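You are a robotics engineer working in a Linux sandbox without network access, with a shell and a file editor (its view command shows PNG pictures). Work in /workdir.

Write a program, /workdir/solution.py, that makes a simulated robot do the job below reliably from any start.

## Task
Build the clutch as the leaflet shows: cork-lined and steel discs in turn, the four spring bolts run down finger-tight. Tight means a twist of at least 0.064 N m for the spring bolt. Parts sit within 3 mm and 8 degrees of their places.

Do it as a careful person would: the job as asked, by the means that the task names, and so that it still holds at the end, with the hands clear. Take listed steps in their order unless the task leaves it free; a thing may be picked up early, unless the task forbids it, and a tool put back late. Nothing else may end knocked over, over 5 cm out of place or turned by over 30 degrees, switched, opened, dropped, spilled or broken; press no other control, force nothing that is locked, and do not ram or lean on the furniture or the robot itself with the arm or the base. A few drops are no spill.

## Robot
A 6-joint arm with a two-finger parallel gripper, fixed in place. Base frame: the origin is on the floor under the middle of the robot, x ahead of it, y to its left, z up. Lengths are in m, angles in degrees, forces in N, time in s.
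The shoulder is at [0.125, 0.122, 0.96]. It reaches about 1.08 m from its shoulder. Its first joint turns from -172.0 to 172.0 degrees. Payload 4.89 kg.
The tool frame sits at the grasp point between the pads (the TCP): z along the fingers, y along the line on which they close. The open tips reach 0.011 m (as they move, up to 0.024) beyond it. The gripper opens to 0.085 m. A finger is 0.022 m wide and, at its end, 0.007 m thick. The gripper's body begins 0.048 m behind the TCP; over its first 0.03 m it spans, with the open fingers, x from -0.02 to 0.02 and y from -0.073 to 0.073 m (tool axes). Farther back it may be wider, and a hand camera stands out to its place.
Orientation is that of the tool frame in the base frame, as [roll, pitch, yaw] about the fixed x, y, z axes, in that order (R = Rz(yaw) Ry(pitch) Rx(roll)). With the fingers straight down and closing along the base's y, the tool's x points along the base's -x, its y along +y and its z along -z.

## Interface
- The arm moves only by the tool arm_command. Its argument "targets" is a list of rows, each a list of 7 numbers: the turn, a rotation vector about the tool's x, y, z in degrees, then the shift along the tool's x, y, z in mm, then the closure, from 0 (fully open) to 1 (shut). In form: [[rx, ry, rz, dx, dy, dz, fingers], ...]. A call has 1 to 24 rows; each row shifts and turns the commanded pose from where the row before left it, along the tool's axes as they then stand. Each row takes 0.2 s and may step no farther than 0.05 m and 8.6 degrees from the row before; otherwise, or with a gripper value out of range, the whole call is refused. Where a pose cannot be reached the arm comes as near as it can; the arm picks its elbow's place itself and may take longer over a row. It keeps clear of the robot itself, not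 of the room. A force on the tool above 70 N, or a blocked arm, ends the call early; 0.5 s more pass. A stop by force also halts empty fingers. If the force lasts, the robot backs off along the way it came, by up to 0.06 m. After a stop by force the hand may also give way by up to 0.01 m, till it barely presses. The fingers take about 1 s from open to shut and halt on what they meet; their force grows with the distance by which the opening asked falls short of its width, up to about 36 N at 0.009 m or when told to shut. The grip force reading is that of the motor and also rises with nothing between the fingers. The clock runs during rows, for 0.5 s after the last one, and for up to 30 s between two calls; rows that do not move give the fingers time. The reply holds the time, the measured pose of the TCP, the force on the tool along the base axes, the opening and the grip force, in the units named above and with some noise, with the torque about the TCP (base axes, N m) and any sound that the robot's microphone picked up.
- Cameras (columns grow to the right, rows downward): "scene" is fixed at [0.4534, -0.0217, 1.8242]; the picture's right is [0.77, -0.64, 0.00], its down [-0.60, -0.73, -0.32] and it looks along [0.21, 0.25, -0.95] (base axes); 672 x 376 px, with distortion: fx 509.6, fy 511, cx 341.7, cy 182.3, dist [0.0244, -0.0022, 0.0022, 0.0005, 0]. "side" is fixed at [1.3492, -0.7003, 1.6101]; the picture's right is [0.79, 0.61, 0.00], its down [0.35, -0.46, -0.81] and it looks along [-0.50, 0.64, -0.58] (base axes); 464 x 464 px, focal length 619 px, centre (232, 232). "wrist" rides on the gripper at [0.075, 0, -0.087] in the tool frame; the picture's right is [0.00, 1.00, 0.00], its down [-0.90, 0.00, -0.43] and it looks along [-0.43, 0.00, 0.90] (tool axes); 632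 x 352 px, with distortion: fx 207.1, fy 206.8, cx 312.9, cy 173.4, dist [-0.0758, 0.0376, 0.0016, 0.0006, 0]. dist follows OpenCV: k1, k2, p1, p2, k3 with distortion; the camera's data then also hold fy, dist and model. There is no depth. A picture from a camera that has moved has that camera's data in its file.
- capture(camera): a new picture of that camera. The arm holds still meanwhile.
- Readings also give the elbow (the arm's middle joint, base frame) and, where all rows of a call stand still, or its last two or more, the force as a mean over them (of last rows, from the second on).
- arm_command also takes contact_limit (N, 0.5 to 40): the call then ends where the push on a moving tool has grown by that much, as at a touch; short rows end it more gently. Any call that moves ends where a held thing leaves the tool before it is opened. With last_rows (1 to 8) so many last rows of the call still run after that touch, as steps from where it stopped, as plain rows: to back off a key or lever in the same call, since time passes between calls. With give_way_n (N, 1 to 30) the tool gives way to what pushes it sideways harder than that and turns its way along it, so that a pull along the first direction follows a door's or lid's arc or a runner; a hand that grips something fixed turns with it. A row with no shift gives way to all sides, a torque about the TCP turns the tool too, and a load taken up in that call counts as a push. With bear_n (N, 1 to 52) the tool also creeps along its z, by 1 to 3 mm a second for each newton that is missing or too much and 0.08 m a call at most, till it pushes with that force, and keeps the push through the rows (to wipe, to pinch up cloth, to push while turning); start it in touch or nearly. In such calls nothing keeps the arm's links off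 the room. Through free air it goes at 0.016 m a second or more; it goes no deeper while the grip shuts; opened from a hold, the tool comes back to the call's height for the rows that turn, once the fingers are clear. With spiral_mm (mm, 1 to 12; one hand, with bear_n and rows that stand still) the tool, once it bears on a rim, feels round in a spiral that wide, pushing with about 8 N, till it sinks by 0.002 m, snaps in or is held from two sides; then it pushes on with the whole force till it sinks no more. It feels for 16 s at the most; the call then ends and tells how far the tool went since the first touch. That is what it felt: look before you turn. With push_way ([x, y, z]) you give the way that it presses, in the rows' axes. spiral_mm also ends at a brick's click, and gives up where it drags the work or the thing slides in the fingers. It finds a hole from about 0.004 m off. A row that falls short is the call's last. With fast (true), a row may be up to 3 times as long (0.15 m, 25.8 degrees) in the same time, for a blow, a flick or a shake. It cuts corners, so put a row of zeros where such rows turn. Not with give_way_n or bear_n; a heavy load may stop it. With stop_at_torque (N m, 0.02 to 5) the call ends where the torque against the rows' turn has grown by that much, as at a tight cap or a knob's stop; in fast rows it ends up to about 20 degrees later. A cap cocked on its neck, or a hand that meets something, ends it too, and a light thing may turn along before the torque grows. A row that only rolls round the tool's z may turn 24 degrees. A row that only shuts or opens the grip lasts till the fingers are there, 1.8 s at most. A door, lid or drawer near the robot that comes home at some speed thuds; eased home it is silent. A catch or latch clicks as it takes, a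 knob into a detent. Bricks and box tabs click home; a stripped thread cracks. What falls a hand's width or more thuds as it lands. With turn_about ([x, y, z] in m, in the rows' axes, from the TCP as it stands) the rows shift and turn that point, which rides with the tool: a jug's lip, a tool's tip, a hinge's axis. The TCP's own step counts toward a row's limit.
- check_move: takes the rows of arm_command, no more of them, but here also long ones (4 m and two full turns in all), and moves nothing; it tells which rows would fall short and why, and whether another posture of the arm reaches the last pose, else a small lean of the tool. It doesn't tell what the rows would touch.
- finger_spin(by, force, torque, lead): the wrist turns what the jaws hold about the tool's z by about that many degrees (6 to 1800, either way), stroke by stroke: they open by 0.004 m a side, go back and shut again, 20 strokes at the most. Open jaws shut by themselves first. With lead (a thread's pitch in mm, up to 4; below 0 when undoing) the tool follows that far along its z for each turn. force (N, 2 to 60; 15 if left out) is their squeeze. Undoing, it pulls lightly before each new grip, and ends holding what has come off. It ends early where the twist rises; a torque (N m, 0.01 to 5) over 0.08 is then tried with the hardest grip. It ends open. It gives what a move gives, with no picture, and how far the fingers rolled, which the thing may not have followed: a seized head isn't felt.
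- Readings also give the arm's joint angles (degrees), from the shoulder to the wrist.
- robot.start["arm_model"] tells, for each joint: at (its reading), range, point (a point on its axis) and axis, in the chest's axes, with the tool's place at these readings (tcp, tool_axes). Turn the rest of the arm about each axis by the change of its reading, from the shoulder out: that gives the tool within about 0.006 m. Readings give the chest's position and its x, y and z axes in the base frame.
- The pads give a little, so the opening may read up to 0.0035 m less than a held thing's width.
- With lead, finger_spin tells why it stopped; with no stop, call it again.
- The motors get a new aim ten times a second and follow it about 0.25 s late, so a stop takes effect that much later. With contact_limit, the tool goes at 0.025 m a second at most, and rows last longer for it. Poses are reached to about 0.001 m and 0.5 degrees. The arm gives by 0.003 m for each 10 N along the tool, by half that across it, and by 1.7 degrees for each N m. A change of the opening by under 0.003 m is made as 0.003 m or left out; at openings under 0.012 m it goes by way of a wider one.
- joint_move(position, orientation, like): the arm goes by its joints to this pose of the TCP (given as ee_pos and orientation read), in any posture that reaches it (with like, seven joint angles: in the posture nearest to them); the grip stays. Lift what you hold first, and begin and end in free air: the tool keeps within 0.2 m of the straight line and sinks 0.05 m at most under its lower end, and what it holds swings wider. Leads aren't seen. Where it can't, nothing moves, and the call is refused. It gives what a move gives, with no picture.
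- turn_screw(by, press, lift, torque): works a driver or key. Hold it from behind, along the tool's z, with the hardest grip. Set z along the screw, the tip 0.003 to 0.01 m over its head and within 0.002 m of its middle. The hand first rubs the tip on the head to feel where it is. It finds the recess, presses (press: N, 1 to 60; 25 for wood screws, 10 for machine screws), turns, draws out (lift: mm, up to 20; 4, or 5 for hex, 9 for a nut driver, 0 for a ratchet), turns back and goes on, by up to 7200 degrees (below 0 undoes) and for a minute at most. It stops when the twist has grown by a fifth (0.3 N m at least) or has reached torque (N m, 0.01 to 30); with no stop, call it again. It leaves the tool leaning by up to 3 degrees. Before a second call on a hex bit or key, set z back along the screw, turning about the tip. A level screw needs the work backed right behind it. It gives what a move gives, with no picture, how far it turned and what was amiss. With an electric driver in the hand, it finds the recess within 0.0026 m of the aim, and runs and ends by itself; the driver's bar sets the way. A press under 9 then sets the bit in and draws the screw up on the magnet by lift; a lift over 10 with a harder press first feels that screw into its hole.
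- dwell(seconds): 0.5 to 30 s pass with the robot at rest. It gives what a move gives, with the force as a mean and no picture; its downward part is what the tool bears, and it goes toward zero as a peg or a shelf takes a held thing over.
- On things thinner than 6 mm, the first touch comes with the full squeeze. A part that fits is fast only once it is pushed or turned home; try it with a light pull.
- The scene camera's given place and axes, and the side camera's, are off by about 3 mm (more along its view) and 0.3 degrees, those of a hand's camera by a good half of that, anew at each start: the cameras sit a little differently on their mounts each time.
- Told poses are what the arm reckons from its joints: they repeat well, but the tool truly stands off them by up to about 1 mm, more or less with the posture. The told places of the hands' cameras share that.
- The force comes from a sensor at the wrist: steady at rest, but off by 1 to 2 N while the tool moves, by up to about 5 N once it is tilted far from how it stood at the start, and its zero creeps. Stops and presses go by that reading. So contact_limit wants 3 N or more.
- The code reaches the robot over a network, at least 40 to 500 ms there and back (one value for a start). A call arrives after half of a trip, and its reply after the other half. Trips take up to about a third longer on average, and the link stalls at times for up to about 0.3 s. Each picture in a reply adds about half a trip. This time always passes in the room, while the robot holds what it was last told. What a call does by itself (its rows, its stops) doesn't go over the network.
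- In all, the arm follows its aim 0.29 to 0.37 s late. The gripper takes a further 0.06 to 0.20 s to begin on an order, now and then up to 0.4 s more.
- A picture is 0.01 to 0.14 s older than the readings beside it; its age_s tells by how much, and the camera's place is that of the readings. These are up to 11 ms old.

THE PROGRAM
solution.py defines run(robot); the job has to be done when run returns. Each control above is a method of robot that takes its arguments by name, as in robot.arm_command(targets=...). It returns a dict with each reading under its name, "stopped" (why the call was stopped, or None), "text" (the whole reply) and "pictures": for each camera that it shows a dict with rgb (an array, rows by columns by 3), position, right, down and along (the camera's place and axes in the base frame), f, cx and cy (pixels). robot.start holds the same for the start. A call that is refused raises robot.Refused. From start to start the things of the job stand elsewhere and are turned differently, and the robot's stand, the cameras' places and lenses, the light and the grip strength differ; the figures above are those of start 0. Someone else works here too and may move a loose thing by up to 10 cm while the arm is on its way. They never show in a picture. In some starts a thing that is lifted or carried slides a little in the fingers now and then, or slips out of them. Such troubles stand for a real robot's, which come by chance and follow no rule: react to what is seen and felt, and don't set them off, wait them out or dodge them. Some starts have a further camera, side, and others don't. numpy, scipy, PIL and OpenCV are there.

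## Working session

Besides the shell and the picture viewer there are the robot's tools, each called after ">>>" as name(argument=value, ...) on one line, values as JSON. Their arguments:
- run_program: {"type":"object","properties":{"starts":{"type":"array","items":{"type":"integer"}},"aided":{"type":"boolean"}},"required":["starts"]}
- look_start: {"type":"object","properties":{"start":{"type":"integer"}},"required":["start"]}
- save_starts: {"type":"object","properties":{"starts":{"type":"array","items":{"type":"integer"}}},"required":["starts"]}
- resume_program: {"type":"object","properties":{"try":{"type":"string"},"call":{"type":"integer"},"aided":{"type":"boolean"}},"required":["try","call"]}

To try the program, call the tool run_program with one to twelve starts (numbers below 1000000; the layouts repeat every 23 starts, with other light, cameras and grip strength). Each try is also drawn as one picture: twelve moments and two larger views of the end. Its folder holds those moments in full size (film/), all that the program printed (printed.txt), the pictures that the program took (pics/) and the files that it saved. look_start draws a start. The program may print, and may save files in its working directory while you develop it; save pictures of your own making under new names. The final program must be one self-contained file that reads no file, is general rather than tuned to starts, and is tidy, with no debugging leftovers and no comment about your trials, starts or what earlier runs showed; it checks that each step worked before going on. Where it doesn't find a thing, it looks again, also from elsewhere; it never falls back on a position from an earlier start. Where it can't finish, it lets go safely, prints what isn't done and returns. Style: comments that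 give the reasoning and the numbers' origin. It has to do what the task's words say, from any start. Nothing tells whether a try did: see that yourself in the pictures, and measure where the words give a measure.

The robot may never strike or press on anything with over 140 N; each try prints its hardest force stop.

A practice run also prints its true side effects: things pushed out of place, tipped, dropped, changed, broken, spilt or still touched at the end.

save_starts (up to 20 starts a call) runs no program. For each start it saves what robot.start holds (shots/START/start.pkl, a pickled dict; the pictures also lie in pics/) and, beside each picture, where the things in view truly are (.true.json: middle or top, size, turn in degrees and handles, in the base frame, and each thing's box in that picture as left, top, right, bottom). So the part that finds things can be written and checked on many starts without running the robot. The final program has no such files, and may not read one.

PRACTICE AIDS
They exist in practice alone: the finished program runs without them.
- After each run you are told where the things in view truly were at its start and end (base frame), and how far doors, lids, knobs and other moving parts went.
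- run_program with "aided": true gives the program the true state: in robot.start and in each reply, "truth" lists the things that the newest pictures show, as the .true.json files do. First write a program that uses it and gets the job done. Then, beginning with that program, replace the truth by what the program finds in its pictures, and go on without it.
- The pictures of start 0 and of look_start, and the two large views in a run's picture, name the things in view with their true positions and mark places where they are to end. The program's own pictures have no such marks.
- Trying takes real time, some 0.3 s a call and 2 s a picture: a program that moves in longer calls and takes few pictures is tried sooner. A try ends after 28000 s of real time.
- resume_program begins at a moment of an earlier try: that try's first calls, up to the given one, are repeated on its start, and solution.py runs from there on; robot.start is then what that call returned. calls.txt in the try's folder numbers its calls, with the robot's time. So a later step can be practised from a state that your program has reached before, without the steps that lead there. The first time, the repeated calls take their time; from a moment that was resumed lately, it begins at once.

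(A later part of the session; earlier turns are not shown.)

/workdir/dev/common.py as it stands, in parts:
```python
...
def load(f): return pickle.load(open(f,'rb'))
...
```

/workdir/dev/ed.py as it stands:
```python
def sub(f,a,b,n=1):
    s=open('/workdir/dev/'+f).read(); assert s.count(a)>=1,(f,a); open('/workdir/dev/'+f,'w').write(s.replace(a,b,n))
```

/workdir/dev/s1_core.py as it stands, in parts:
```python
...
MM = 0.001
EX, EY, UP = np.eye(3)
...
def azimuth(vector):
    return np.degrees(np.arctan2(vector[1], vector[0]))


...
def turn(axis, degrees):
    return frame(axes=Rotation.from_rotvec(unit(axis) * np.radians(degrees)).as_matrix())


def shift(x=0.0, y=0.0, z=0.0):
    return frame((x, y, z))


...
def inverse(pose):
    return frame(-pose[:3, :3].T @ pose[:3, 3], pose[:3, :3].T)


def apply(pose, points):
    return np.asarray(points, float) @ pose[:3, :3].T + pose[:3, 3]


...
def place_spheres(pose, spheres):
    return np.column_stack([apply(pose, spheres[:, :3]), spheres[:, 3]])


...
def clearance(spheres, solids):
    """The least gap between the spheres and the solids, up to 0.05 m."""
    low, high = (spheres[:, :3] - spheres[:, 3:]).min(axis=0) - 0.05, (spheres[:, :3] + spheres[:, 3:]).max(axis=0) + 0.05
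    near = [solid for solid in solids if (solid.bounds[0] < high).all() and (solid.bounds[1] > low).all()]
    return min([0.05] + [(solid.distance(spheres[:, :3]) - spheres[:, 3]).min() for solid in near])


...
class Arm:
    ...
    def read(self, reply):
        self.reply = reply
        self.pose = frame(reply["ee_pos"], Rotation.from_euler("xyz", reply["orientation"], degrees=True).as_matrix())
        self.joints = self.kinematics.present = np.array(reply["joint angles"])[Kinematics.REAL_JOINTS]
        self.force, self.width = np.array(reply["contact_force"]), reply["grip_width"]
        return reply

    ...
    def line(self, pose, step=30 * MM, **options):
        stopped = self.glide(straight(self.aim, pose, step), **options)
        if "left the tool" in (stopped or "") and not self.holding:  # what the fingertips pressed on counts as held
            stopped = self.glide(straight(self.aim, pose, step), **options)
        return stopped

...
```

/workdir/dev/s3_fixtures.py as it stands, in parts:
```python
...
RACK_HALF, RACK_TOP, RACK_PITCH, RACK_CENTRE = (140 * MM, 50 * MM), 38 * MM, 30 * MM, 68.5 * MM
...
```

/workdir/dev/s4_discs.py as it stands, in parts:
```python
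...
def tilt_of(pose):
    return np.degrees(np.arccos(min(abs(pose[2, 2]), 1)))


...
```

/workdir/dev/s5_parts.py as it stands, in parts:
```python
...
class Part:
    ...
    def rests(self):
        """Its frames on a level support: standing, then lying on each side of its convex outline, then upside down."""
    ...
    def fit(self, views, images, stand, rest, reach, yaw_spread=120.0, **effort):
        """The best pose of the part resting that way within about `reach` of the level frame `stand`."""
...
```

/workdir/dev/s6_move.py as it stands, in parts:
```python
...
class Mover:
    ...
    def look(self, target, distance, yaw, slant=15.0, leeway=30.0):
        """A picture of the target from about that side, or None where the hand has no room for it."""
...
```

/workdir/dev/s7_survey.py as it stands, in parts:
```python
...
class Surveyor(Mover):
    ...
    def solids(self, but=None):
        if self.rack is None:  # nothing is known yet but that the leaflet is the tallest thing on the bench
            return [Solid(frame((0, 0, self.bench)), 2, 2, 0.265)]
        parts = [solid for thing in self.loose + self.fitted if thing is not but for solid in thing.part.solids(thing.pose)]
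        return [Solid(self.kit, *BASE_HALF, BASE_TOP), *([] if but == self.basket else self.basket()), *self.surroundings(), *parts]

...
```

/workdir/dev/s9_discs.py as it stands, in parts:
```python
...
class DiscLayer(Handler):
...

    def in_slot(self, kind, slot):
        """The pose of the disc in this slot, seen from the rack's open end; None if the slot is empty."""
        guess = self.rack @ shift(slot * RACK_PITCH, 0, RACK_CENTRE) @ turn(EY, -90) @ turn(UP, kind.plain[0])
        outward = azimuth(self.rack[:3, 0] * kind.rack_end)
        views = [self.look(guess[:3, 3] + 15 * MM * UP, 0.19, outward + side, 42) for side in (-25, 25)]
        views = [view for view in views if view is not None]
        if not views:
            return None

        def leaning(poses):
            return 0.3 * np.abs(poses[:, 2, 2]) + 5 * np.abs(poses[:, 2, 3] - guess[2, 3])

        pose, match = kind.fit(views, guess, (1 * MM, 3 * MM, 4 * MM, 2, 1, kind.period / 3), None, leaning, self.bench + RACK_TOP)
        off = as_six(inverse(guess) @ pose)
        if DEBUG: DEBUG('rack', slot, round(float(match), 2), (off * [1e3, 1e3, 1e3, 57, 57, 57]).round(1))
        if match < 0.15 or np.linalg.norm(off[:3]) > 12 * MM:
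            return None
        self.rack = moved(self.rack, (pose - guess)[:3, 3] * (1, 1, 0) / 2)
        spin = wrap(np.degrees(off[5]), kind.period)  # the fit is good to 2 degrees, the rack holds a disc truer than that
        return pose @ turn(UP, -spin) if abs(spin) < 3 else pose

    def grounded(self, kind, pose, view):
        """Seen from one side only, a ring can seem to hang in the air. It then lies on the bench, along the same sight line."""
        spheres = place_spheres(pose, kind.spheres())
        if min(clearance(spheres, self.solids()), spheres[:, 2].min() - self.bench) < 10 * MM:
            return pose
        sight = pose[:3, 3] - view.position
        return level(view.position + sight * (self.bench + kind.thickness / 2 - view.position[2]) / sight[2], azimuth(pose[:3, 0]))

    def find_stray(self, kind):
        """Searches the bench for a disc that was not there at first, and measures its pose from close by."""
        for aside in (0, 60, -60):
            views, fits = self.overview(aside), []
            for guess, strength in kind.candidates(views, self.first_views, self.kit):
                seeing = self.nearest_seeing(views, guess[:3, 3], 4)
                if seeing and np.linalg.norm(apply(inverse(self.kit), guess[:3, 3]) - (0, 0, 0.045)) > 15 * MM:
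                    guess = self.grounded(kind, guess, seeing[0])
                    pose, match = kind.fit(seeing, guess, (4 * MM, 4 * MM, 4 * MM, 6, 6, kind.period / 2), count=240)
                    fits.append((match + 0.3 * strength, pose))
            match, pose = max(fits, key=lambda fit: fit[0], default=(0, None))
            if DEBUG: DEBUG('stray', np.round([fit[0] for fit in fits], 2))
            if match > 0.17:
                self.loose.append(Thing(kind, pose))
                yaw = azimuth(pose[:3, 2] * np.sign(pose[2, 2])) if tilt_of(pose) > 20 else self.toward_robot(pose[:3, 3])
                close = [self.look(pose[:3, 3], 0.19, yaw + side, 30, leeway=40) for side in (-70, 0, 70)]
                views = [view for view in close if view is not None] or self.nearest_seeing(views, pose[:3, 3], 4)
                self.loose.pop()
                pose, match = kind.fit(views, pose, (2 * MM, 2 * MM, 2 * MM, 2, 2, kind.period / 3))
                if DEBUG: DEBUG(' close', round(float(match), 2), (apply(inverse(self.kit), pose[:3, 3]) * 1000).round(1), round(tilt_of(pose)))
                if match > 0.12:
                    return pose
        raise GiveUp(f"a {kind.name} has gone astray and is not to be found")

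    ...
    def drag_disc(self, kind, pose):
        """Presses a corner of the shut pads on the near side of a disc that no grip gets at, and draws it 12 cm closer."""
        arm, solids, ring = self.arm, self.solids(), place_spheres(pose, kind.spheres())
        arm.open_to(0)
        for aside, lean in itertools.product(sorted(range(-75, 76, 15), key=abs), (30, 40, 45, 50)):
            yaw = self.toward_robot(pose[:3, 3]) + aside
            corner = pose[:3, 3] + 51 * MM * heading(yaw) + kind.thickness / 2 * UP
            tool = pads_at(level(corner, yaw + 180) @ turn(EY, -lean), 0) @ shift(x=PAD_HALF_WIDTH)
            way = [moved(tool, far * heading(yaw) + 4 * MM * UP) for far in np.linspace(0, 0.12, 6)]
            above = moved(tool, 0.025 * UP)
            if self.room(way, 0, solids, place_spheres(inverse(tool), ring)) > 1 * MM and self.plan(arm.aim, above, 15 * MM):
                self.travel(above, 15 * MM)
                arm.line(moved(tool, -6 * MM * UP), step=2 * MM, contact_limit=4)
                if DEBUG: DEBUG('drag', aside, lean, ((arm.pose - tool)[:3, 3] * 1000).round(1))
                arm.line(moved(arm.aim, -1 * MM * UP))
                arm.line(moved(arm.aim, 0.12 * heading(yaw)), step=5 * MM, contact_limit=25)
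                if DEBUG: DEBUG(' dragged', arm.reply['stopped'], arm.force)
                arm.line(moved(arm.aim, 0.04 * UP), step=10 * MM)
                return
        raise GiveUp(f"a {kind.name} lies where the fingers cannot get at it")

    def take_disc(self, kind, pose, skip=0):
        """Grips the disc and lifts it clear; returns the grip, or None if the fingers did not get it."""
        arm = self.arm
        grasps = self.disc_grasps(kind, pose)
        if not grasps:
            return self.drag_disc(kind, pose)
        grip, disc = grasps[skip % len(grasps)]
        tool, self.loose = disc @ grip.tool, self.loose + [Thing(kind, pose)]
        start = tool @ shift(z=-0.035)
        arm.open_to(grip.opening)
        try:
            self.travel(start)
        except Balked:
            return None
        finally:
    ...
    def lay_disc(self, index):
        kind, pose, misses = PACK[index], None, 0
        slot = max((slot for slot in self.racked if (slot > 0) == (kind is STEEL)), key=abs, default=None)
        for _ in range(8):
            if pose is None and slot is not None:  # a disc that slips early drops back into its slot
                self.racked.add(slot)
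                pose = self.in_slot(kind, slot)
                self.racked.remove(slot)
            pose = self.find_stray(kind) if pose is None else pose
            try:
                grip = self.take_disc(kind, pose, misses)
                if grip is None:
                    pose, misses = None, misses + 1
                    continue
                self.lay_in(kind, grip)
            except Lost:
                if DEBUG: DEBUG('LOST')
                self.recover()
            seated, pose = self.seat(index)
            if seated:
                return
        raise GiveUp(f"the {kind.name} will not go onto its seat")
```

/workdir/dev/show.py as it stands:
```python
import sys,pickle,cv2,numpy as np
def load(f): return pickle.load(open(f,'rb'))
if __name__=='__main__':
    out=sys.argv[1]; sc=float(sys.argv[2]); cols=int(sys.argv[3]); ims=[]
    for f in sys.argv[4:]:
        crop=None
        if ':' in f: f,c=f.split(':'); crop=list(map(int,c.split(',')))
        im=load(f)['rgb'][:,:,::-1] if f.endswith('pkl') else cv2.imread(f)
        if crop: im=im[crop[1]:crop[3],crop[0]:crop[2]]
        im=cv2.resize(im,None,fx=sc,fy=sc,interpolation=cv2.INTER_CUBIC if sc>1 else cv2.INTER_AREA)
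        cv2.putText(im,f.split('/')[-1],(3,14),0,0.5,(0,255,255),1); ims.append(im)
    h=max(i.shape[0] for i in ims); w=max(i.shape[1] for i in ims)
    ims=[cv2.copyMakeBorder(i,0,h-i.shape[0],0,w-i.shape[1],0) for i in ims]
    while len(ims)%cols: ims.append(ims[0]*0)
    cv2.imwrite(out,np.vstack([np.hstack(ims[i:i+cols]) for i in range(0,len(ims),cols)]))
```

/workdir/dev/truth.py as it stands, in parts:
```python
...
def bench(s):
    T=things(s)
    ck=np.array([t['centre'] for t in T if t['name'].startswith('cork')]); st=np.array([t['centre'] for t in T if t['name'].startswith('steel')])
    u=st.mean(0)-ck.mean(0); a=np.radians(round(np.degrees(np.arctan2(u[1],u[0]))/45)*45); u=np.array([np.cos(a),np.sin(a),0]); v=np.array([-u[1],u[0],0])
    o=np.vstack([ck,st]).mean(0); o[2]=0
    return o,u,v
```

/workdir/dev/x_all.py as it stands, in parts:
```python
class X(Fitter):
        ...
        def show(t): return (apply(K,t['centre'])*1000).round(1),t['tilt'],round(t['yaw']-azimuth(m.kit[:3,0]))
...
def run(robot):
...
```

>>> run_program(starts=[114,115,116,117,118,119,120,121,122,123,124,125], aided=true)

```text
start 114: the program ran to its end; ended at 979 s after 412 calls; force stops 0; side effects: none; picture: runs/064_start114/film.png
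truly, at the start (base frame, m): cork-lined disc middle [0.392, 0.534, 0.819], turned 45.0 degrees; steel disc middle [0.499, 0.428, 0.818], turned 135.0 degrees; cork-lined disc middle [0.414, 0.513, 0.819], turned 45.0 degrees; steel disc middle [0.52, 0.406, 0.818], turned 135.0 degrees; cork-lined disc middle [0.435, 0.491, 0.819], turned 45.0 degrees; steel disc middle [0.541, 0.385, 0.818], turned 135.0 degrees; cork-lined disc middle [0.456, 0.47, 0.819], turned 45.0 degrees; steel disc middle [0.562, 0.364, 0.818], turned -45.0 degrees; cork-lined disc middle [0.477, 0.449, 0.819], turned 45.0 degrees; push piece middle [1.015, 0.126, 0.765], turned -40.0 degrees; release bearing middle [0.963, 0.008, 0.754], turned -126.0 degrees; pressure plate middle [0.813, 0.083, 0.76], turned -87.0 degrees; clutch spring middle [0.586, 0.155, 0.763], turned 151.0 degrees; clutch spring middle [0.546, 0.216, 0.763], turned 118.0 degrees; clutch spring middle [1.045, 0.038, 0.763], turned 62.0 degrees; clutch spring middle [0.66, 0.139, 0.763], turned 111.0 degrees
truly, at the end (base frame, m):

start 115: the program ran to its end; ended at 1054 s after 460 calls; force stops 0; side effects: none; picture: runs/064_start115/film.png
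truly, at the start (base frame, m): cork-lined disc middle [0.392, 0.463, 0.819], turned 45.0 degrees; steel disc middle [0.499, 0.357, 0.818], turned 135.0 degrees; cork-lined disc middle [0.414, 0.442, 0.819], turned 45.0 degrees; steel disc middle [0.52, 0.336, 0.818], turned 135.0 degrees; cork-lined disc middle [0.435, 0.421, 0.819], turned 45.0 degrees; steel disc middle [0.541, 0.315, 0.818], turned 135.0 degrees; cork-lined disc middle [0.456, 0.4, 0.819], turned 45.0 degrees; steel disc middle [0.562, 0.294, 0.818], turned -45.0 degrees; cork-lined disc middle [0.477, 0.378, 0.819], turned 45.0 degrees; push piece middle [0.927, -0.165, 0.765], turned 24.0 degrees; release bearing middle [0.869, -0.216, 0.754], turned 91.0 degrees; pressure plate middle [0.851, 0.079, 0.76], turned -44.0 degrees; clutch spring middle [0.921, 0.137, 0.763], turned 102.0 degrees; clutch spring middle [0.887, -0.118, 0.763], turned -145.0 degrees; clutch spring middle [0.518, 0.161, 0.763], turned 2.0 degrees; clutch spring middle [0.983, -0.128, 0.763], turned -7.0 degrees
truly, at the end (base frame, m): cork-lined disc middle [0.682, 0.201, 0.786], turned 45.0 degrees; steel disc middle [0.683, 0.201, 0.804], turned 105.0 degrees; cork-lined disc middle [0.682, 0.201, 0.791], turned 45.0 degrees; steel disc middle [0.682, 0.202, 0.799], turned 106.0 degrees; cork-lined disc middle [0.682, 0.201, 0.796], turned 45.0 degrees; steel disc middle [0.683, 0.202, 0.793], turned 107.0 degrees; cork-lined disc middle [0.682, 0.201, 0.801], turned 45.0 degrees; steel disc middle [0.683, 0.201, 0.788], turned 105.0 degrees; cork-lined disc middle [0.683, 0.202, 0.806], turned 45.0 degrees; push piece middle [0.683, 0.202, 0.805], turned 57.0 degrees; release bearing middle [0.683, 0.202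, 0.814], turned 107.0 degrees; pressure plate middle [0.717, 0.312, 0.79], turned -177.0 degrees; clutch spring middle [0.921, 0.137, 0.763], turned 102.0 degrees; clutch spring middle [0.887, -0.118, 0.763], turned -145.0 degrees; clutch spring middle [0.518, 0.161, 0.763], turned 2.0 degrees; clutch spring middle [0.983, -0.128, 0.763], turned -7.0 degrees

start 116: the program ran to its end; ended at 226 s after 105 calls; force stops 0; side effects: none; picture: runs/064_start116/film.png
truly, at the start (base frame, m): cork-lined disc middle [0.428, 0.499, 0.819], turned 45.0 degrees; steel disc middle [0.534, 0.392, 0.818], turned 135.0 degrees; cork-lined disc middle [0.449, 0.477, 0.819], turned 45.0 degrees; steel disc middle [0.555, 0.371, 0.818], turned 135.0 degrees; cork-lined disc middle [0.47, 0.456, 0.819], turned 45.0 degrees; steel disc middle [0.576, 0.35, 0.818], turned 135.0 degrees; cork-lined disc middle [0.491, 0.435, 0.819], turned 45.0 degrees; steel disc middle [0.597, 0.329, 0.818], turned -45.0 degrees; cork-lined disc middle [0.513, 0.414, 0.819], turned 45.0 degrees; push piece middle [0.928, -0.133, 0.765], turned -14.0 degrees; release bearing middle [0.878, 0.191, 0.754], turned 70.0 degrees; pressure plate middle [0.928, 0.101, 0.76], turned -37.0 degrees; clutch spring middle [0.629, 0.11, 0.763], turned 142.0 degrees; clutch spring middle [1.067, 0.113, 0.763], turned -43.0 degrees; clutch spring middle [0.701, 0.1, 0.763], turned -44.0 degrees; clutch spring middle [0.748, -0.019, 0.763], turned 109.0 degrees
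truly, at the end (base frame, m): cork-lined disc middle [0.428, 0.499, 0.819], turned 45.0 degrees; steel disc middle [0.534, 0.392, 0.818], turned 135.0 degrees; cork-lined disc middle [0.449, 0.477, 0.819], turned 45.0 degrees; steel disc middle [0.555, 0.371, 0.818], turned 135.0 degrees; cork-lined disc middle [0.47, 0.456, 0.819], turned 45.0 degrees; steel disc middle [0.576, 0.35, 0.818], turned 135.0 degrees; cork-lined disc middle [0.491, 0.435, 0.819], turned 45.0 degrees; steel disc middle [0.597, 0.329, 0.818], turned -45.0 degrees; cork-lined disc middle [0.513, 0.414, 0.819], turned 45.0 degrees; push piece middle [0.928, -0.133, 0.765], turned -14.0 degrees; release bearing middle [0.878, 0.191, 0.754], turned 70.0 degrees; pressure plate middle [0.928, 0.101, 0.76], turned -37.0 degrees; clutch spring middle [0.629, 0.11, 0.763], turned 142.0 degrees; clutch spring middle [1.067, 0.113, 0.763], turned -43.0 degrees; clutch spring middle [0.701, 0.1, 0.763], turned -44.0 degrees; clutch spring middle [0.748, -0.019, 0.763], turned 109.0 degrees

start 117: the program ran to its end; ended at 2649 s after 1083 calls; force stops 0; side effects: none; picture: runs/064_start117/film.png
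truly, at the start (base frame, m): cork-lined disc middle [0.817, -0.11, 0.819], turned -45.0 degrees; steel disc middle [0.711, -0.216, 0.818], turned 45.0 degrees; cork-lined disc middle [0.795, -0.131, 0.819], turned -45.0 degrees; steel disc middle [0.689, -0.237, 0.818], turned 45.0 degrees; cork-lined disc middle [0.774, -0.152, 0.819], turned -45.0 degrees; steel disc middle [0.668, -0.258, 0.818], turned 45.0 degrees; cork-lined disc middle [0.753, -0.173, 0.819], turned -45.0 degrees; steel disc middle [0.647, -0.279, 0.818], turned -135.0 degrees; cork-lined disc middle [0.732, -0.194, 0.819], turned -45.0 degrees; push piece middle [0.48, -0.745, 0.765], turned -115.0 degrees; release bearing middle [0.449, -0.311, 0.754], turned -101.0 degrees; pressure plate middle [0.394, -0.549, 0.76], turned 23.0 degrees; clutch spring middle [0.277, -0.459, 0.763], turned -169.0 degrees; clutch spring middle [0.381, -0.751, 0.763], turned -118.0 degrees; clutch spring middle [0.386, -0.347, 0.763], turned 95.0 degrees; clutch spring middle [0.142, -0.563, 0.763], turned -161.0 degrees
truly, at the end (base frame, m): cork-lined disc middle [0.555, -0.399, 0.786], turned 90.0 degrees; steel disc middle [0.555, -0.4, 0.804], turned 45.0 degrees; cork-lined disc middle [0.555, -0.4, 0.791], turned 90.0 degrees; steel disc middle [0.555, -0.399, 0.799], turned 45.0 degrees; cork-lined disc middle [0.555, -0.4, 0.796], turned 91.0 degrees; steel disc middle [0.555, -0.4, 0.793], turned 46.0 degrees; cork-lined disc middle [0.555, -0.399, 0.801], turned 90.0 degrees; steel disc middle [0.555, -0.399, 0.788], turned 13.0 degrees; cork-lined disc middle [0.555, -0.4, 0.806], turned 90.0 degrees; push piece middle [0.555, -0.399, 0.805], turned -157.0 degrees; release bearing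 middle [0.555, -0.399, 0.814], turned -69.0 degrees; pressure plate middle [0.555, -0.4, 0.818], turned 45.0 degrees; clutch spring middle [0.556, -0.428, 0.826], turned -64.0 degrees; clutch spring middle [0.527, -0.399, 0.826], turned 20.0 degrees; clutch spring middle [0.556, -0.372, 0.826], turned -175.0 degrees; clutch spring middle [0.584, -0.399, 0.826], turned -101.0 degrees

start 118: the program ran to its end; ended at 922 s after 391 calls; force stops 0; side effects: none; picture: runs/064_start118/film.png
truly, at the start (base frame, m): cork-lined disc middle [0.392, 0.534, 0.819], turned 45.0 degrees; steel disc middle [0.499, 0.428, 0.818], turned 135.0 degrees; cork-lined disc middle [0.414, 0.513, 0.819], turned 45.0 degrees; steel disc middle [0.52, 0.406, 0.818], turned 135.0 degrees; cork-lined disc middle [0.435, 0.491, 0.819], turned 45.0 degrees; steel disc middle [0.541, 0.385, 0.818], turned 135.0 degrees; cork-lined disc middle [0.456, 0.47, 0.819], turned 45.0 degrees; steel disc middle [0.562, 0.364, 0.818], turned -45.0 degrees; cork-lined disc middle [0.477, 0.449, 0.819], turned 45.0 degrees; push piece middle [0.951, 0.131, 0.765], turned 33.0 degrees; release bearing middle [0.54, 0.227, 0.754], turned -77.0 degrees; pressure plate middle [0.824, 0.201, 0.76], turned 82.0 degrees; clutch spring middle [0.564, 0.153, 0.763], turned 49.0 degrees; clutch spring middle [1.041, 0.109, 0.763], turned 46.0 degrees; clutch spring middle [0.771, 0.1, 0.763], turned 70.0 degrees; clutch spring middle [0.669, 0.108, 0.763], turned -133.0 degrees
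truly, at the end (base frame, m):

start 119: the program ran to its end; ended at 1847 s after 868 calls; force stops 0; side effects: none; picture: runs/064_start119/film.png
truly, at the start (base frame, m): cork-lined disc middle [0.392, 0.463, 0.819], turned 45.0 degrees; steel disc middle [0.499, 0.357, 0.818], turned 135.0 degrees; cork-lined disc middle [0.414, 0.442, 0.819], turned 45.0 degrees; steel disc middle [0.52, 0.336, 0.818], turned 135.0 degrees; cork-lined disc middle [0.435, 0.421, 0.819], turned 45.0 degrees; steel disc middle [0.541, 0.315, 0.818], turned 135.0 degrees; cork-lined disc middle [0.456, 0.4, 0.819], turned 45.0 degrees; steel disc middle [0.562, 0.294, 0.818], turned -45.0 degrees; cork-lined disc middle [0.477, 0.378, 0.819], turned 45.0 degrees; push piece middle [0.913, -0.134, 0.765], turned -91.0 degrees; release bearing middle [0.887, -0.172, 0.754], turned -30.0 degrees; pressure plate middle [0.875, 0.097, 0.76], turned -3.0 degrees; clutch spring middle [0.776, -0.041, 0.763], turned -149.0 degrees; clutch spring middle [0.495, 0.222, 0.763], turned -160.0 degrees; clutch spring middle [0.831, -0.033, 0.763], turned -75.0 degrees; clutch spring middle [1.067, 0.113, 0.763], turned -101.0 degrees
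truly, at the end (base frame, m):

start 120: the program ran to its end; ended at 992 s after 463 calls; force stops 0; side effects: none; picture: runs/064_start120/film.png
truly, at the start (base frame, m): cork-lined disc middle [0.392, 0.605, 0.819], turned 45.0 degrees; steel disc middle [0.499, 0.498, 0.818], turned 135.0 degrees; cork-lined disc middle [0.414, 0.583, 0.819], turned 45.0 degrees; steel disc middle [0.52, 0.477, 0.818], turned 135.0 degrees; cork-lined disc middle [0.435, 0.562, 0.819], turned 45.0 degrees; steel disc middle [0.541, 0.456, 0.818], turned 135.0 degrees; cork-lined disc middle [0.456, 0.541, 0.819], turned 45.0 degrees; steel disc middle [0.562, 0.435, 0.818], turned -45.0 degrees; cork-lined disc middle [0.477, 0.52, 0.819], turned 45.0 degrees; push piece middle [0.865, 0.275, 0.765], turned -136.0 degrees; release bearing middle [0.73, 0.451, 0.754], turned -164.0 degrees; pressure plate middle [0.824, 0.174, 0.76], turned 135.0 degrees; clutch spring middle [0.864, -0.062, 0.763], turned -16.0 degrees; clutch spring middle [0.581, 0.237, 0.763], turned 117.0 degrees; clutch spring middle [1.048, 0.172, 0.763], turned 56.0 degrees; clutch spring middle [0.664, 0.16, 0.763], turned 75.0 degrees
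truly, at the end (base frame, m):

start 121: the program ran to its end; ended at 2653 s after 1109 calls; force stops 0; side effects: none; picture: runs/064_start121/film.png
truly, at the start (base frame, m): cork-lined disc middle [0.817, 0.032, 0.819], turned -45.0 degrees; steel disc middle [0.711, -0.074, 0.818], turned 45.0 degrees; cork-lined disc middle [0.795, 0.011, 0.819], turned -45.0 degrees; steel disc middle [0.689, -0.096, 0.818], turned 45.0 degrees; cork-lined disc middle [0.774, -0.011, 0.819], turned -45.0 degrees; steel disc middle [0.668, -0.117, 0.818], turned 45.0 degrees; cork-lined disc middle [0.753, -0.032, 0.819], turned -45.0 degrees; steel disc middle [0.647, -0.138, 0.818], turned -135.0 degrees; cork-lined disc middle [0.732, -0.053, 0.819], turned -45.0 degrees; push piece middle [0.358, -0.328, 0.765], turned -141.0 degrees; release bearing middle [0.381, -0.402, 0.754], turned 104.0 degrees; pressure plate middle [0.476, -0.452, 0.76], turned 49.0 degrees; clutch spring middle [0.619, -0.016, 0.763], turned 50.0 degrees; clutch spring middle [0.527, -0.124, 0.763], turned -159.0 degrees; clutch spring middle [0.282, -0.289, 0.763], turned 85.0 degrees; clutch spring middle [0.24, -0.345, 0.763], turned 84.0 degrees
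truly, at the end (base frame, m): cork-lined disc middle [0.556, -0.258, 0.786], turned 90.0 degrees; steel disc middle [0.555, -0.258, 0.804], turned 75.0 degrees; cork-lined disc middle [0.555, -0.258, 0.791], turned 90.0 degrees; steel disc middle [0.555, -0.257, 0.799], turned 76.0 degrees; cork-lined disc middle [0.555, -0.259, 0.796], turned 90.0 degrees; steel disc middle [0.555, -0.259, 0.793], turned 45.0 degrees; cork-lined disc middle [0.555, -0.259, 0.801], turned 90.0 degrees; steel disc middle [0.555, -0.258, 0.788], turned 46.0 degrees; cork-lined disc middle [0.556, -0.258, 0.806], turned -135.0 degrees; push piece middle [0.555, -0.258, 0.805], turned -109.0 degrees; release bearing middle [0.555, -0.258, 0.814], turned 149.0 degrees; pressure plate middle [0.554, -0.258, 0.818], turned 45.0 degrees; clutch spring middle [0.555, -0.287, 0.826], turned 100.0 degrees; clutch spring middle [0.527, -0.258, 0.826], turned 171.0 degrees; clutch spring middle [0.583, -0.257, 0.826], turned 33.0 degrees; clutch spring middle [0.555, -0.229, 0.826], turned 173.0 degrees

start 122: the program ran to its end; ended at 2697 s after 1117 calls; force stops 0; side effects: none; picture: runs/064_start122/film.png
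truly, at the start (base frame, m): cork-lined disc middle [0.463, 0.463, 0.819], turned 45.0 degrees; steel disc middle [0.569, 0.357, 0.818], turned 135.0 degrees; cork-lined disc middle [0.484, 0.442, 0.819], turned 45.0 degrees; steel disc middle [0.591, 0.336, 0.818], turned 135.0 degrees; cork-lined disc middle [0.506, 0.421, 0.819], turned 45.0 degrees; steel disc middle [0.612, 0.315, 0.818], turned 135.0 degrees; cork-lined disc middle [0.527, 0.4, 0.819], turned 45.0 degrees; steel disc middle [0.633, 0.294, 0.818], turned -45.0 degrees; cork-lined disc middle [0.548, 0.378, 0.819], turned 45.0 degrees; push piece middle [0.849, -0.031, 0.765], turned 53.0 degrees; release bearing middle [0.841, -0.104, 0.754], turned 158.0 degrees; pressure plate middle [0.902, 0.102, 0.76], turned -144.0 degrees; clutch spring middle [1.081, 0.053, 0.763], turned -100.0 degrees; clutch spring middle [0.696, 0.038, 0.763], turned -147.0 degrees; clutch spring middle [0.893, -0.046, 0.763], turned 39.0 degrees; clutch spring middle [1.011, -0.102, 0.763], turned 75.0 degrees
truly, at the end (base frame, m):

start 123: the program ran to its end; ended at 1569 s after 660 calls; force stops 0; side effects: none; picture: runs/064_start123/film.png
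truly, at the start (base frame, m): cork-lined disc middle [0.286, 0.569, 0.819], turned 45.0 degrees; steel disc middle [0.393, 0.463, 0.818], turned 135.0 degrees; cork-lined disc middle [0.308, 0.548, 0.819], turned 45.0 degrees; steel disc middle [0.414, 0.442, 0.818], turned 135.0 degrees; cork-lined disc middle [0.329, 0.527, 0.819], turned 45.0 degrees; steel disc middle [0.435, 0.421, 0.818], turned 135.0 degrees; cork-lined disc middle [0.35, 0.506, 0.819], turned 45.0 degrees; steel disc middle [0.456, 0.4, 0.818], turned -45.0 degrees; cork-lined disc middle [0.371, 0.484, 0.819], turned 45.0 degrees; push piece middle [0.665, 0.012, 0.765], turned 100.0 degrees; release bearing middle [0.813, -0.022, 0.754], turned -38.0 degrees; pressure plate middle [0.764, 0.151, 0.76], turned 37.0 degrees; clutch spring middle [0.719, 0.054, 0.763], turned 174.0 degrees; clutch spring middle [0.822, 0.285, 0.763], turned -43.0 degrees; clutch spring middle [0.737, 0.366, 0.763], turned 152.0 degrees; clutch spring middle [0.907, 0.033, 0.763], turned 94.0 degrees
truly, at the end (base frame, m):

start 124: the program ran to its end; ended at 2399 s after 877 calls; force stops 0; side effects: none; picture: runs/064_start124/film.png
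truly, at the start (base frame, m): cork-lined disc middle [0.357, 0.569, 0.819], turned 45.0 degrees; steel disc middle [0.463, 0.463, 0.818], turned 135.0 degrees; cork-lined disc middle [0.378, 0.548, 0.819], turned 45.0 degrees; steel disc middle [0.484, 0.442, 0.818], turned 135.0 degrees; cork-lined disc middle [0.4, 0.527, 0.819], turned 45.0 degrees; steel disc middle [0.506, 0.421, 0.818], turned 135.0 degrees; cork-lined disc middle [0.421, 0.506, 0.819], turned 45.0 degrees; steel disc middle [0.527, 0.4, 0.818], turned -45.0 degrees; cork-lined disc middle [0.442, 0.484, 0.819], turned 45.0 degrees; push piece middle [0.661, 0.101, 0.765], turned -119.0 degrees; release bearing middle [0.739, 0.123, 0.754], turned 23.0 degrees; pressure plate middle [0.827, 0.184, 0.76], turned -45.0 degrees; clutch spring middle [0.74, 0.393, 0.763], turned 157.0 degrees; clutch spring middle [0.691, 0.148, 0.763], turned -175.0 degrees; clutch spring middle [0.791, 0.377, 0.763], turned 167.0 degrees; clutch spring middle [1.042, 0.133, 0.763], turned 99.0 degrees
truly, at the end (base frame, m):

start 125: the program ran to its end; ended at 2375 s after 911 calls; force stops 0; side effects: none; picture: runs/064_start125/film.png
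truly, at the start (base frame, m): cork-lined disc middle [0.357, 0.569, 0.819], turned 45.0 degrees; steel disc middle [0.463, 0.463, 0.818], turned 135.0 degrees; cork-lined disc middle [0.378, 0.548, 0.819], turned 45.0 degrees; steel disc middle [0.484, 0.442, 0.818], turned 135.0 degrees; cork-lined disc middle [0.4, 0.527, 0.819], turned 45.0 degrees; steel disc middle [0.506, 0.421, 0.818], turned 135.0 degrees; cork-lined disc middle [0.421, 0.506, 0.819], turned 45.0 degrees; steel disc middle [0.527, 0.4, 0.818], turned -45.0 degrees; cork-lined disc middle [0.442, 0.484, 0.819], turned 45.0 degrees; push piece middle [0.813, 0.071, 0.765], turned 110.0 degrees; release bearing middle [0.805, -0.071, 0.754], turned 116.0 degrees; pressure plate middle [0.776, 0.217, 0.76], turned -146.0 degrees; clutch spring middle [0.528, 0.262, 0.763], turned 58.0 degrees; clutch spring middle [0.555, 0.176, 0.763], turned 105.0 degrees; clutch spring middle [0.606, 0.178, 0.763], turned 141.0 degrees; clutch spring middle [0.714, 0.141, 0.763], turned -165.0 degrees
truly, at the end (base frame, m): cork-lined disc middle [0.647, 0.308, 0.786], turned 90.0 degrees; steel disc middle [0.647, 0.308, 0.804], turned 105.0 degrees; cork-lined disc middle [0.647, 0.307, 0.791], turned 90.0 degrees; steel disc middle [0.647, 0.308, 0.799], turned 105.0 degrees; cork-lined disc middle [0.647, 0.307, 0.796], turned 90.0 degrees; steel disc middle [0.647, 0.307, 0.793], turned 104.0 degrees; cork-lined disc middle [0.647, 0.307, 0.801], turned 90.0 degrees; steel disc middle [0.646, 0.308, 0.788], turned 103.0 degrees; cork-lined disc middle [0.647, 0.308, 0.806], turned 90.0 degrees; push piece middle [0.647, 0.308, 0.805], turned 4.0 degrees; release bearing middle [0.647, 0.308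, 0.813], turned -169.0 degrees; pressure plate middle [0.647, 0.308, 0.818], turned -135.0 degrees; clutch spring middle [0.619, 0.308, 0.826], turned -17.0 degrees; clutch spring middle [0.647, 0.336, 0.826], turned 135.0 degrees; clutch spring middle [0.647, 0.279, 0.826], turned 0.0 degrees; clutch spring middle [0.675, 0.307, 0.826], turned 135.0 degrees
```

```bash
cd /workdir/dev; cat > rs.sh <<'E'
#!/bin/bash
# one line per start of a dev run
for d in /workdir/runs/$1_start*; do echo "${d##*start}: $(grep -c LOST $d/out.txt) lost, $(grep -c BALKED $d/out.txt) balks, drops: $(grep DROP $d/out.txt | awk '{print $3}' | sed 's/\[.*/spring/' | tr '\n' ',') $(grep -E '^(END|DONE)' $d/out.txt | cut -c1-110) $(grep '^==' $d/out.txt | tail -1 | cut -d' ' -f2)"; done
E
chmod +x rs.sh; ./rs.sh 064
```

```text
114: 2 lost, 0 balks, drops: piece, END GiveUp('no push piece is to be found')  9
115: 1 lost, 0 balks, drops: plate, END GiveUp('no pressure plate is to be found')  11
116: 0 lost, 0 balks, drops:  END GiveUp('a cork-lined disc lies where the fingers cannot get at it')  0
117: 3 lost, 0 balks, drops: piece,bolt, DONE 2649 167 19
118: 1 lost, 0 balks, drops: piece, END GiveUp('no push piece is to be found')  9
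119: 2 lost, 0 balks, drops: plate,spring, END GiveUp('the spring will not go into its place')  14
120: 2 lost, 0 balks, drops: piece,plate, END GiveUp('no pressure plate is to be found')  11
121: 3 lost, 0 balks, drops: plate,bolt,bolt, DONE 2653 192 19
122: 4 lost, 0 balks, drops: plate,spring,bolt, DONE 2696 149 19
123: 2 lost, 0 balks, drops: spring, END GiveUp('no spring is to be found')  15
124: 2 lost, 0 balks, drops: spring,spring, DONE 2399 106 19
125: 2 lost, 0 balks, drops: piece,spring, DONE 2375 126 19
```

```bash
cd /workdir/dev; sed -E 's/ +/ /g' ../runs/064_start116/out.txt | cut -c1-150 | tail -14; python3 - <<'E'
from dry import *
np.set_printoptions(suppress=True,precision=1)
for s in range(114,126):
    S=load(f'/workdir/runs/064_start{s}/state0.pkl'); K=inverse(S['kit'])
    print(s,(K@S['rack'])[:2,3]*1000,round(azimuth((K@S['rack'])[:3,0]),1),(K@S['leaflet'])[:2,3]*1000,(K@S['block'])[:2,3]*1000)
E
```

```text
release bearing [(0.35, 146, 81, 4, 0), (0.2, -89, 2, 12, 90), (0.16, -344, 45, 12, 90), (0.06, -299, 50, 12, 90), (0.06, -377, 33, 12, 90)]
spring [(0.53, 334, 160, 13, 0), (0.53, 334, 160, 13, 0), (0.53, 334, 160, 13, 0), (0.52, 85, -107, 13, 0), (0.48, 203, -160, 13, 0), (0.45, 28, -152,
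spring bolt [(0.41, 123, 7, 10, 108), (0.37, 276, -80, 7, 68), (0.34, 294, 222, 7, 68), (0.31, 316, -123, 10, 108), (0.01, -420, -47, 10, 108), (0.0, 
push piece [(0.5, 410, -113, 15, 0), (0.19, -20, -84, 12, 114), (0.15, 87, 6, 10, 64), (0.15, -87, 6, 10, 64), (0.03, -383, 57, 12, 114)]
== 0 disc 1 of the pack (cork-lined disc) 24 89 33
rack -4 0.05 [-1.4 1.1 -1.5 0.2 0. 20.5]
stray [0.04 0.1 0.08 0.03 0.03 0.23 0.11 0.14]
 close 0.23 [-665.8 400.2 35.9] 21
drag -15 40 [ 0.2 -0.3 -5.2]
 dragged None [-1.5 0.6 -0.3]
rack -4 0.08 [ -0.6 1.1 -1.4 0.8 -0.5 -22.9]
stray [0.05 0.04 0.05 0.25 0.07 0.07]
 close 0.25 [-752.3 457.5 0.4] 20
END GiveUp('a cork-lined disc lies where the fingers cannot get at it') 
114 [-269.8  -19.3] 0.0 [  2.6 169.2] [344.9 -30.2]
115 [-269.2  -20.3] -0.0 [-61.6 177.9] [344.4 -29.7]
116 [-270.2  -19.5] 0.0 [-10.6 179.3] [345.2 -29.6]
117 [-270.   -19.4] -0.0 [-58.2 159.5] [345.4 -29.3]
118 [-269.8  -21.2] -0.0 [ 14.1 178.1] [345.2 -29.2]
119 [-268.9  -22.9] -0.0 [-79.5 187.9] [345.8 -29.2]
120 [-269.7  -18.3] -0.0 [-23.6 159.4] [344.1 -30.3]
121 [-269.9  -18.7] -0.0 [-58.3 195.5] [345.3 -29.9]
122 [-270.2  -21.5] 0.0 [-87.5 155.4] [345.2 -29.9]
123 [-269.8  -20.4] -0.0 [ -7.8 202.5] [345.3 -30.4]
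124 [-269.6  -18.8] -0.0 [-68.2 178.8] [345.6 -29.7]
125 [-268.9  -20.9] -0.0 [-42.9 170.2] [344.9 -29.9]
```

```bash
cd /workdir/dev; python3 - <<'E'
from dry import *
import subprocess
F=sorted(glob.glob('/workdir/runs/064_start116/c*_s0.pkl'))
a=[f for f in F if 'in_slot' in load(f)['who']][:2]+[f for f in F if load(f)['who'][1]=='find_stray'][:2]
subprocess.run(['python3','show.py','/tmp/a.png','1','2',*a])
E
```

```text
(no output)
```

View /tmp/a.png

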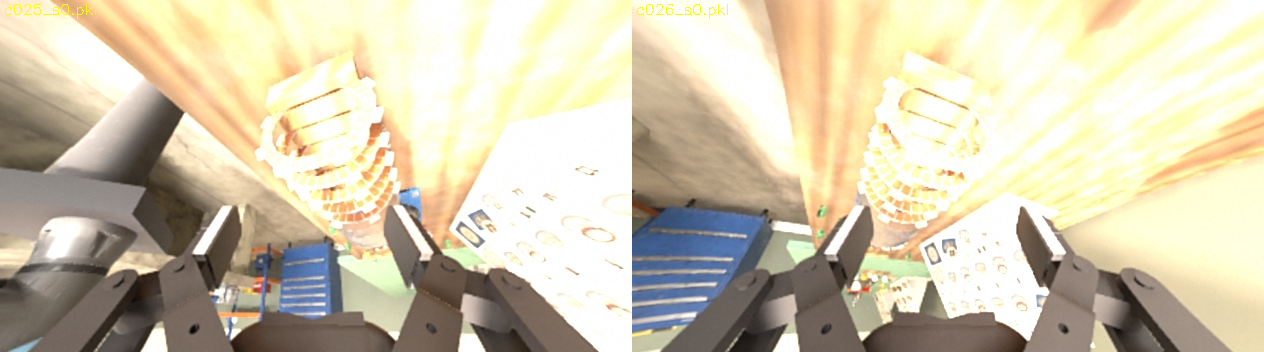

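```bash
cd /workdir/dev; d=../runs/064_start116; python3 show.py /tmp/a.png 0.66 3 $d/c001_find.pkl $d/c004_find.pkl $d/c012_find.pkl $d/c016_find.pkl $d/c017_find.pkl $d/c024_find.pkl; python3 - <<'E'
from dry import *
out=[]
for d in sorted(glob.glob('/workdir/runs/06[14]_*')+glob.glob('/workdir/runs/05[078]_*')):
    fr=[]
    for f in sorted(glob.glob(d+'/c*_s[0-3].pkl')):
        p=load(f)
        if 'in_slot' in p['who']: fr.append((p['rgb'][40:200,220:400].min(-1)>235).mean())
    m=[float(l.split()[2]) for l in open(d+'/out.txt') if l.startswith('rack')][:2]
    if fr: out.append((round(max(fr),2),d[-12:],m))
print(sorted(out)[::-1][:8])
E
```

```text
[(np.float64(0.37), '064_start116', [0.05, 0.08]), (np.float64(0.07), '064_start121', [0.33, 0.35]), (np.float64(0.06), '/057_start88', [0.27, 0.35]), (np.float64(0.05), '064_start117', [0.3, 0.34]), (np.float64(0.04), '061_start106', [0.28, 0.35]), (np.float64(0.03), '064_start125', [0.35, 0.33]), (np.float64(0.03), '064_start123', [0.29, 0.31]), (np.float64(0.03), '061_start107', [0.26, 0.3])]
```

View /tmp/a.png

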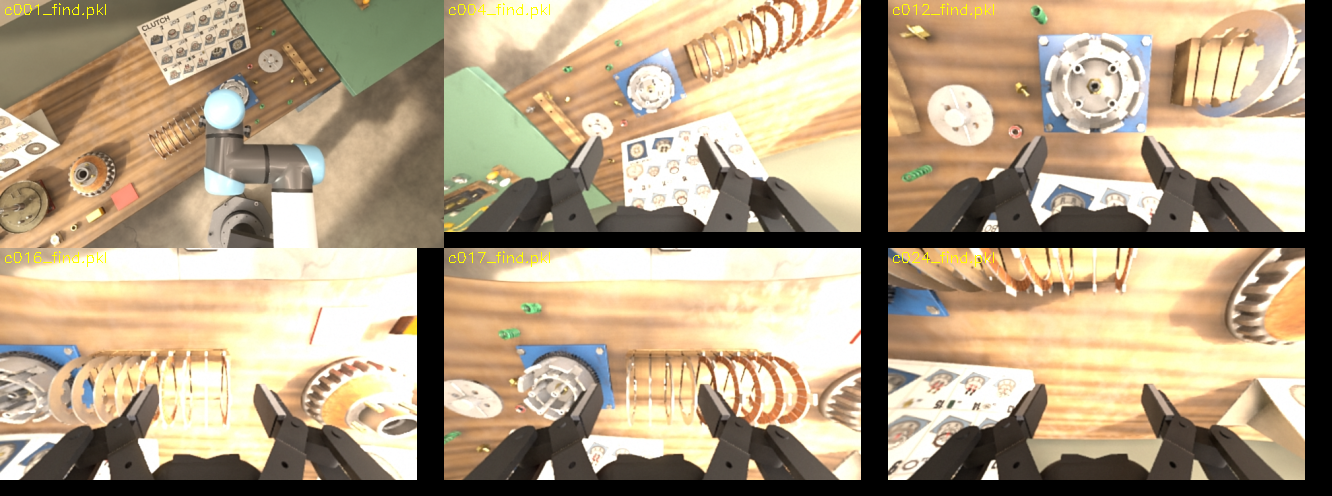

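```bash
cd /workdir/dev; python3 - <<'E'
from ed import sub
s=open('s9_discs.py').read()
a=s.index("    def in_slot("); b=s.index("        def leaning(poses):")
s=s[:a]+'''    def slot_pose(self, kind, slot):
        return self.rack @ shift(slot * RACK_PITCH, 0, RACK_CENTRE) @ turn(EY, -90) @ turn(UP, kind.plain[0])

    def in_slot(self, kind, slot, sides):
        """The pose of the disc in this slot, seen from these sides of the rack's open end; None if it does not show."""
        guess, outward = self.slot_pose(kind, slot), azimuth(self.rack[:3, 0] * kind.rack_end)
        self.racked.add(slot)
        views = [self.look(guess[:3, 3] + 15 * MM * UP, 0.19, outward + side, 42) for side in sides]
        views = [view for view in views if view is not None]
        self.racked.remove(slot)
        if not views:
            return None

'''+s[b:]
open('s9_discs.py','w').write(s)
sub('s9_discs.py','''        for _ in range(8):
            if pose is None and slot is not None:  # a disc that slips early drops back into its slot
                self.racked.add(slot)
                pose = self.in_slot(kind, slot)
                self.racked.remove(slot)
            pose = self.find_stray(kind) if pose is None else pose
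''','''        for attempt in range(8):
            if pose is None:  # a disc that slips early drops back into its slot
                pose = self.in_slot(kind, slot, (-25, 25))
            if pose is None and misses < 2:  # sunlight can blot out the face that it falls on
                pose = self.in_slot(kind, slot, (-130, 130))
            if pose is None:  # one not yet touched is felt for where the survey of the rack showed it
                pose = self.find_stray(kind) if attempt else self.slot_pose(kind, slot)
''')
sub('s9_discs.py',"key=abs, default=None)","key=abs)")
sub('s9_discs.py','''                if seeing and np.linalg.norm(apply(inverse(self.kit), guess[:3, 3]) - (0, 0, 0.045)) > 15 * MM:
                    guess = self.grounded(kind, guess, seeing[0])
                    pose, match = kind.fit(seeing, guess, (4 * MM, 4 * MM, 4 * MM, 6, 6, kind.period / 2), count=240)
                    fits.append((match + 0.3 * strength, pose))
''','''                if seeing:
                    guess = self.grounded(kind, guess, seeing[0])
                    pose, match = kind.fit(seeing, guess, (4 * MM, 4 * MM, 4 * MM, 6, 6, kind.period / 2), count=240)
                    fits += [(match + 0.3 * strength, pose)] if self.could_stray(kind, pose) else []
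''')
sub('s9_discs.py',"                if match > 0.12:\n","                if match > 0.12 and self.could_stray(kind, pose):\n")
sub('s9_discs.py','''    def grounded(self, kind, pose, view):
        """Seen from one side only, a ring can seem to hang in the air. It then lies on the bench, along the same sight line."""
        spheres = place_spheres(pose, kind.spheres())
        if min(clearance(spheres, self.solids()), spheres[:, 2].min() - self.bench) < 10 * MM:
            return pose
''','''    def rests(self, kind, pose):
        """Whether a disc in this pose touches the bench or something on it, without sinking into the bench."""
        spheres = place_spheres(pose, kind.spheres())
        height = spheres[:, 2].min() - self.bench
        return height > -6 * MM and min(clearance(spheres, self.solids()), height) < 10 * MM

    def could_stray(self, kind, pose):
        """Not strays are the discs in the pack, and rings that belong to other work farther along the bench."""
        place = apply(inverse(self.kit), pose[:3, 3])
        return self.rests(kind, pose) and np.linalg.norm(place - (0, 0, 0.045)) > 15 * MM and abs(place[0]) < 0.55

    def grounded(self, kind, pose, view):
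        """Seen from one side only, a ring can seem to hang in the air. It then lies on the bench, along the same sight line."""
        if self.rests(kind, pose):
            return pose
''')
sub('s9_discs.py',"            return self.drag_disc(kind, pose)\n","            return self.drag_disc(kind, pose) if tilt_of(pose) < 10 else None\n")
E
for s in 114 118; do grep -A14 DROP ../runs/064_start$s/out.txt | grep -v "^spring\|^release\|^pressure" | sed -E 's/ +/ /g' | cut -c1-160 | head -12; done; for s in 115 120; do grep -A30 "DROP press" ../runs/064_start$s/out.txt | grep -v "^spring\|^release\|^push" | sed -E 's/ +/ /g' | cut -c1-160 | head -10; done
```

```text
DROP push piece [ -0. -1. 102.]
 now []
LOST 707.5 [ 4. -1. 163.]
sees push piece 0.34 4.3
inspect push piece [-0.22 -0.17] [328.5 143. 9.8] 0.44
inspect push piece [-0.18 -0.17] [321.2 148.8 11.8] -0.41
push piece [(0.14, 88, 4, 10, 64), (0.12, -83, 76, 10, 64), (0.11, 78, 78, 10, 64), (0.11, 84, 31, 10, 64), (0.02, -396, -79, 10, 64)]
top push piece [(0.2, 375, 18, 12, -0.4), (0.2, 373, 7, 32, 0.4), (0.18, 368, 4, 37, -1.0)] 0.2
top push piece [(0.14, -125, -65, 48, 0.4), (0.1, -136, 3, 50, -0.4), (0.1, -135, -60, 53, -1.0)] 0.14
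DROP push piece [222. 77. 66.]
 now []
LOST 638.2 [222. 76. 126.]
inspect push piece [-0.06 -0.03 -0.06] [333.5 71. 11.8] -0.41
inspect push piece [0. 0.] [336.7 68.9 15.2] 1.0
push piece [(0.21, -26, -83, 12, 114), (0.17, 88, 4, 10, 64), (0.14, 93, 72, 10, 64), (0.14, -89, 67, 10, 64), (0.09, 28, 78, 12, 114)]
inspect push piece [0.3 0.3 0.3] [-14.2 -59.4 15.2] 1.0
inspect push piece [0.03] [ 1.4 -70.7 15.2] 1.0
DROP pressure plate [ 17. 6. 131.]
 now [([-53.0, 103.0, 41.0], 34)]
LOST 801.9 [ 17. 6. 185.]
inspect pressure plate [-0.06 0. 0. ] [62.4 75.7 14.6] -0.94
inspect pressure plate [0.21 0.24 0.24] [34. 44.7 10. ] 1.0
pressure plate [(0.08, -512, -212, -7, 37), (0.07, 62, -208, 14, 15), (0.06, 306, -213, -4, 35), (0.0, -48, 95, 10, 0), (0.0, -9, 94, 10, 0)]
top pressure plate [(0.36, 0, 2, 85, 1.0), (0.36, -1, 2, 84, 1.0), (0.34, -2, 20, 75, 1.0)] 0.36
top pressure plate [(-0.01, 344, -155, 27, 0.9), (-0.03, 345, -92, 32, 0.9)] -0.01
top pressure plate [(0.13, -130, -7, 74, 1.0), (0.12, -133, -16, 63, 0.8)] 0.13
pressure plate [(0.33, -54, 104, 35, 34), (0.29, 421, 536, -11, 28), (0.1, -88, 95, 15, 160), (0.09, -43, 134, 15, 160), (0.05, -515, -201, 15, 160)]
DROP pressure plate [ 73. 3. 131.]
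 now []
LOST 695.5 [ 73. 3. 185.]
inspect pressure plate [-0.01 -0.08 0.09] [126.7 -95.8 19.3] 0.64
inspect pressure plate [-0.02 0.01 -0.01] [ 67.6 -89.6 14.6] -0.94
pressure plate [(0.12, 409, -212, 15, 160), (0.12, -562, -202, -4, 22), (0.08, 12, -196, 10, 180), (0.0, -322, -67, 22, 15), (0.0, 98, 18, 10, 0)]
top pressure plate [(0.36, 0, 1, 84, 1.0), (0.36, 0, 1, 84, 1.0), (0.32, 25, -5, 89, 1.0)] 0.36
top pressure plate [(0.02, 383, -156, 49, 1.0), (-0.0, 379, -157, 40, 0.9)] 0.02
top pressure plate [(0.12, -124, -12, 53, -0.9), (0.11, -98, -8, 6, 0.7), (0.06, -384, -24, 30, 0.9)] 0.12
pressure plate [(0.07, -581, -9, 25, 49), (0.06, -552, -201, 10, 35), (0.0, 100, 13, 10, 0), (-0.01, -565, 109, 18, 70)]
```

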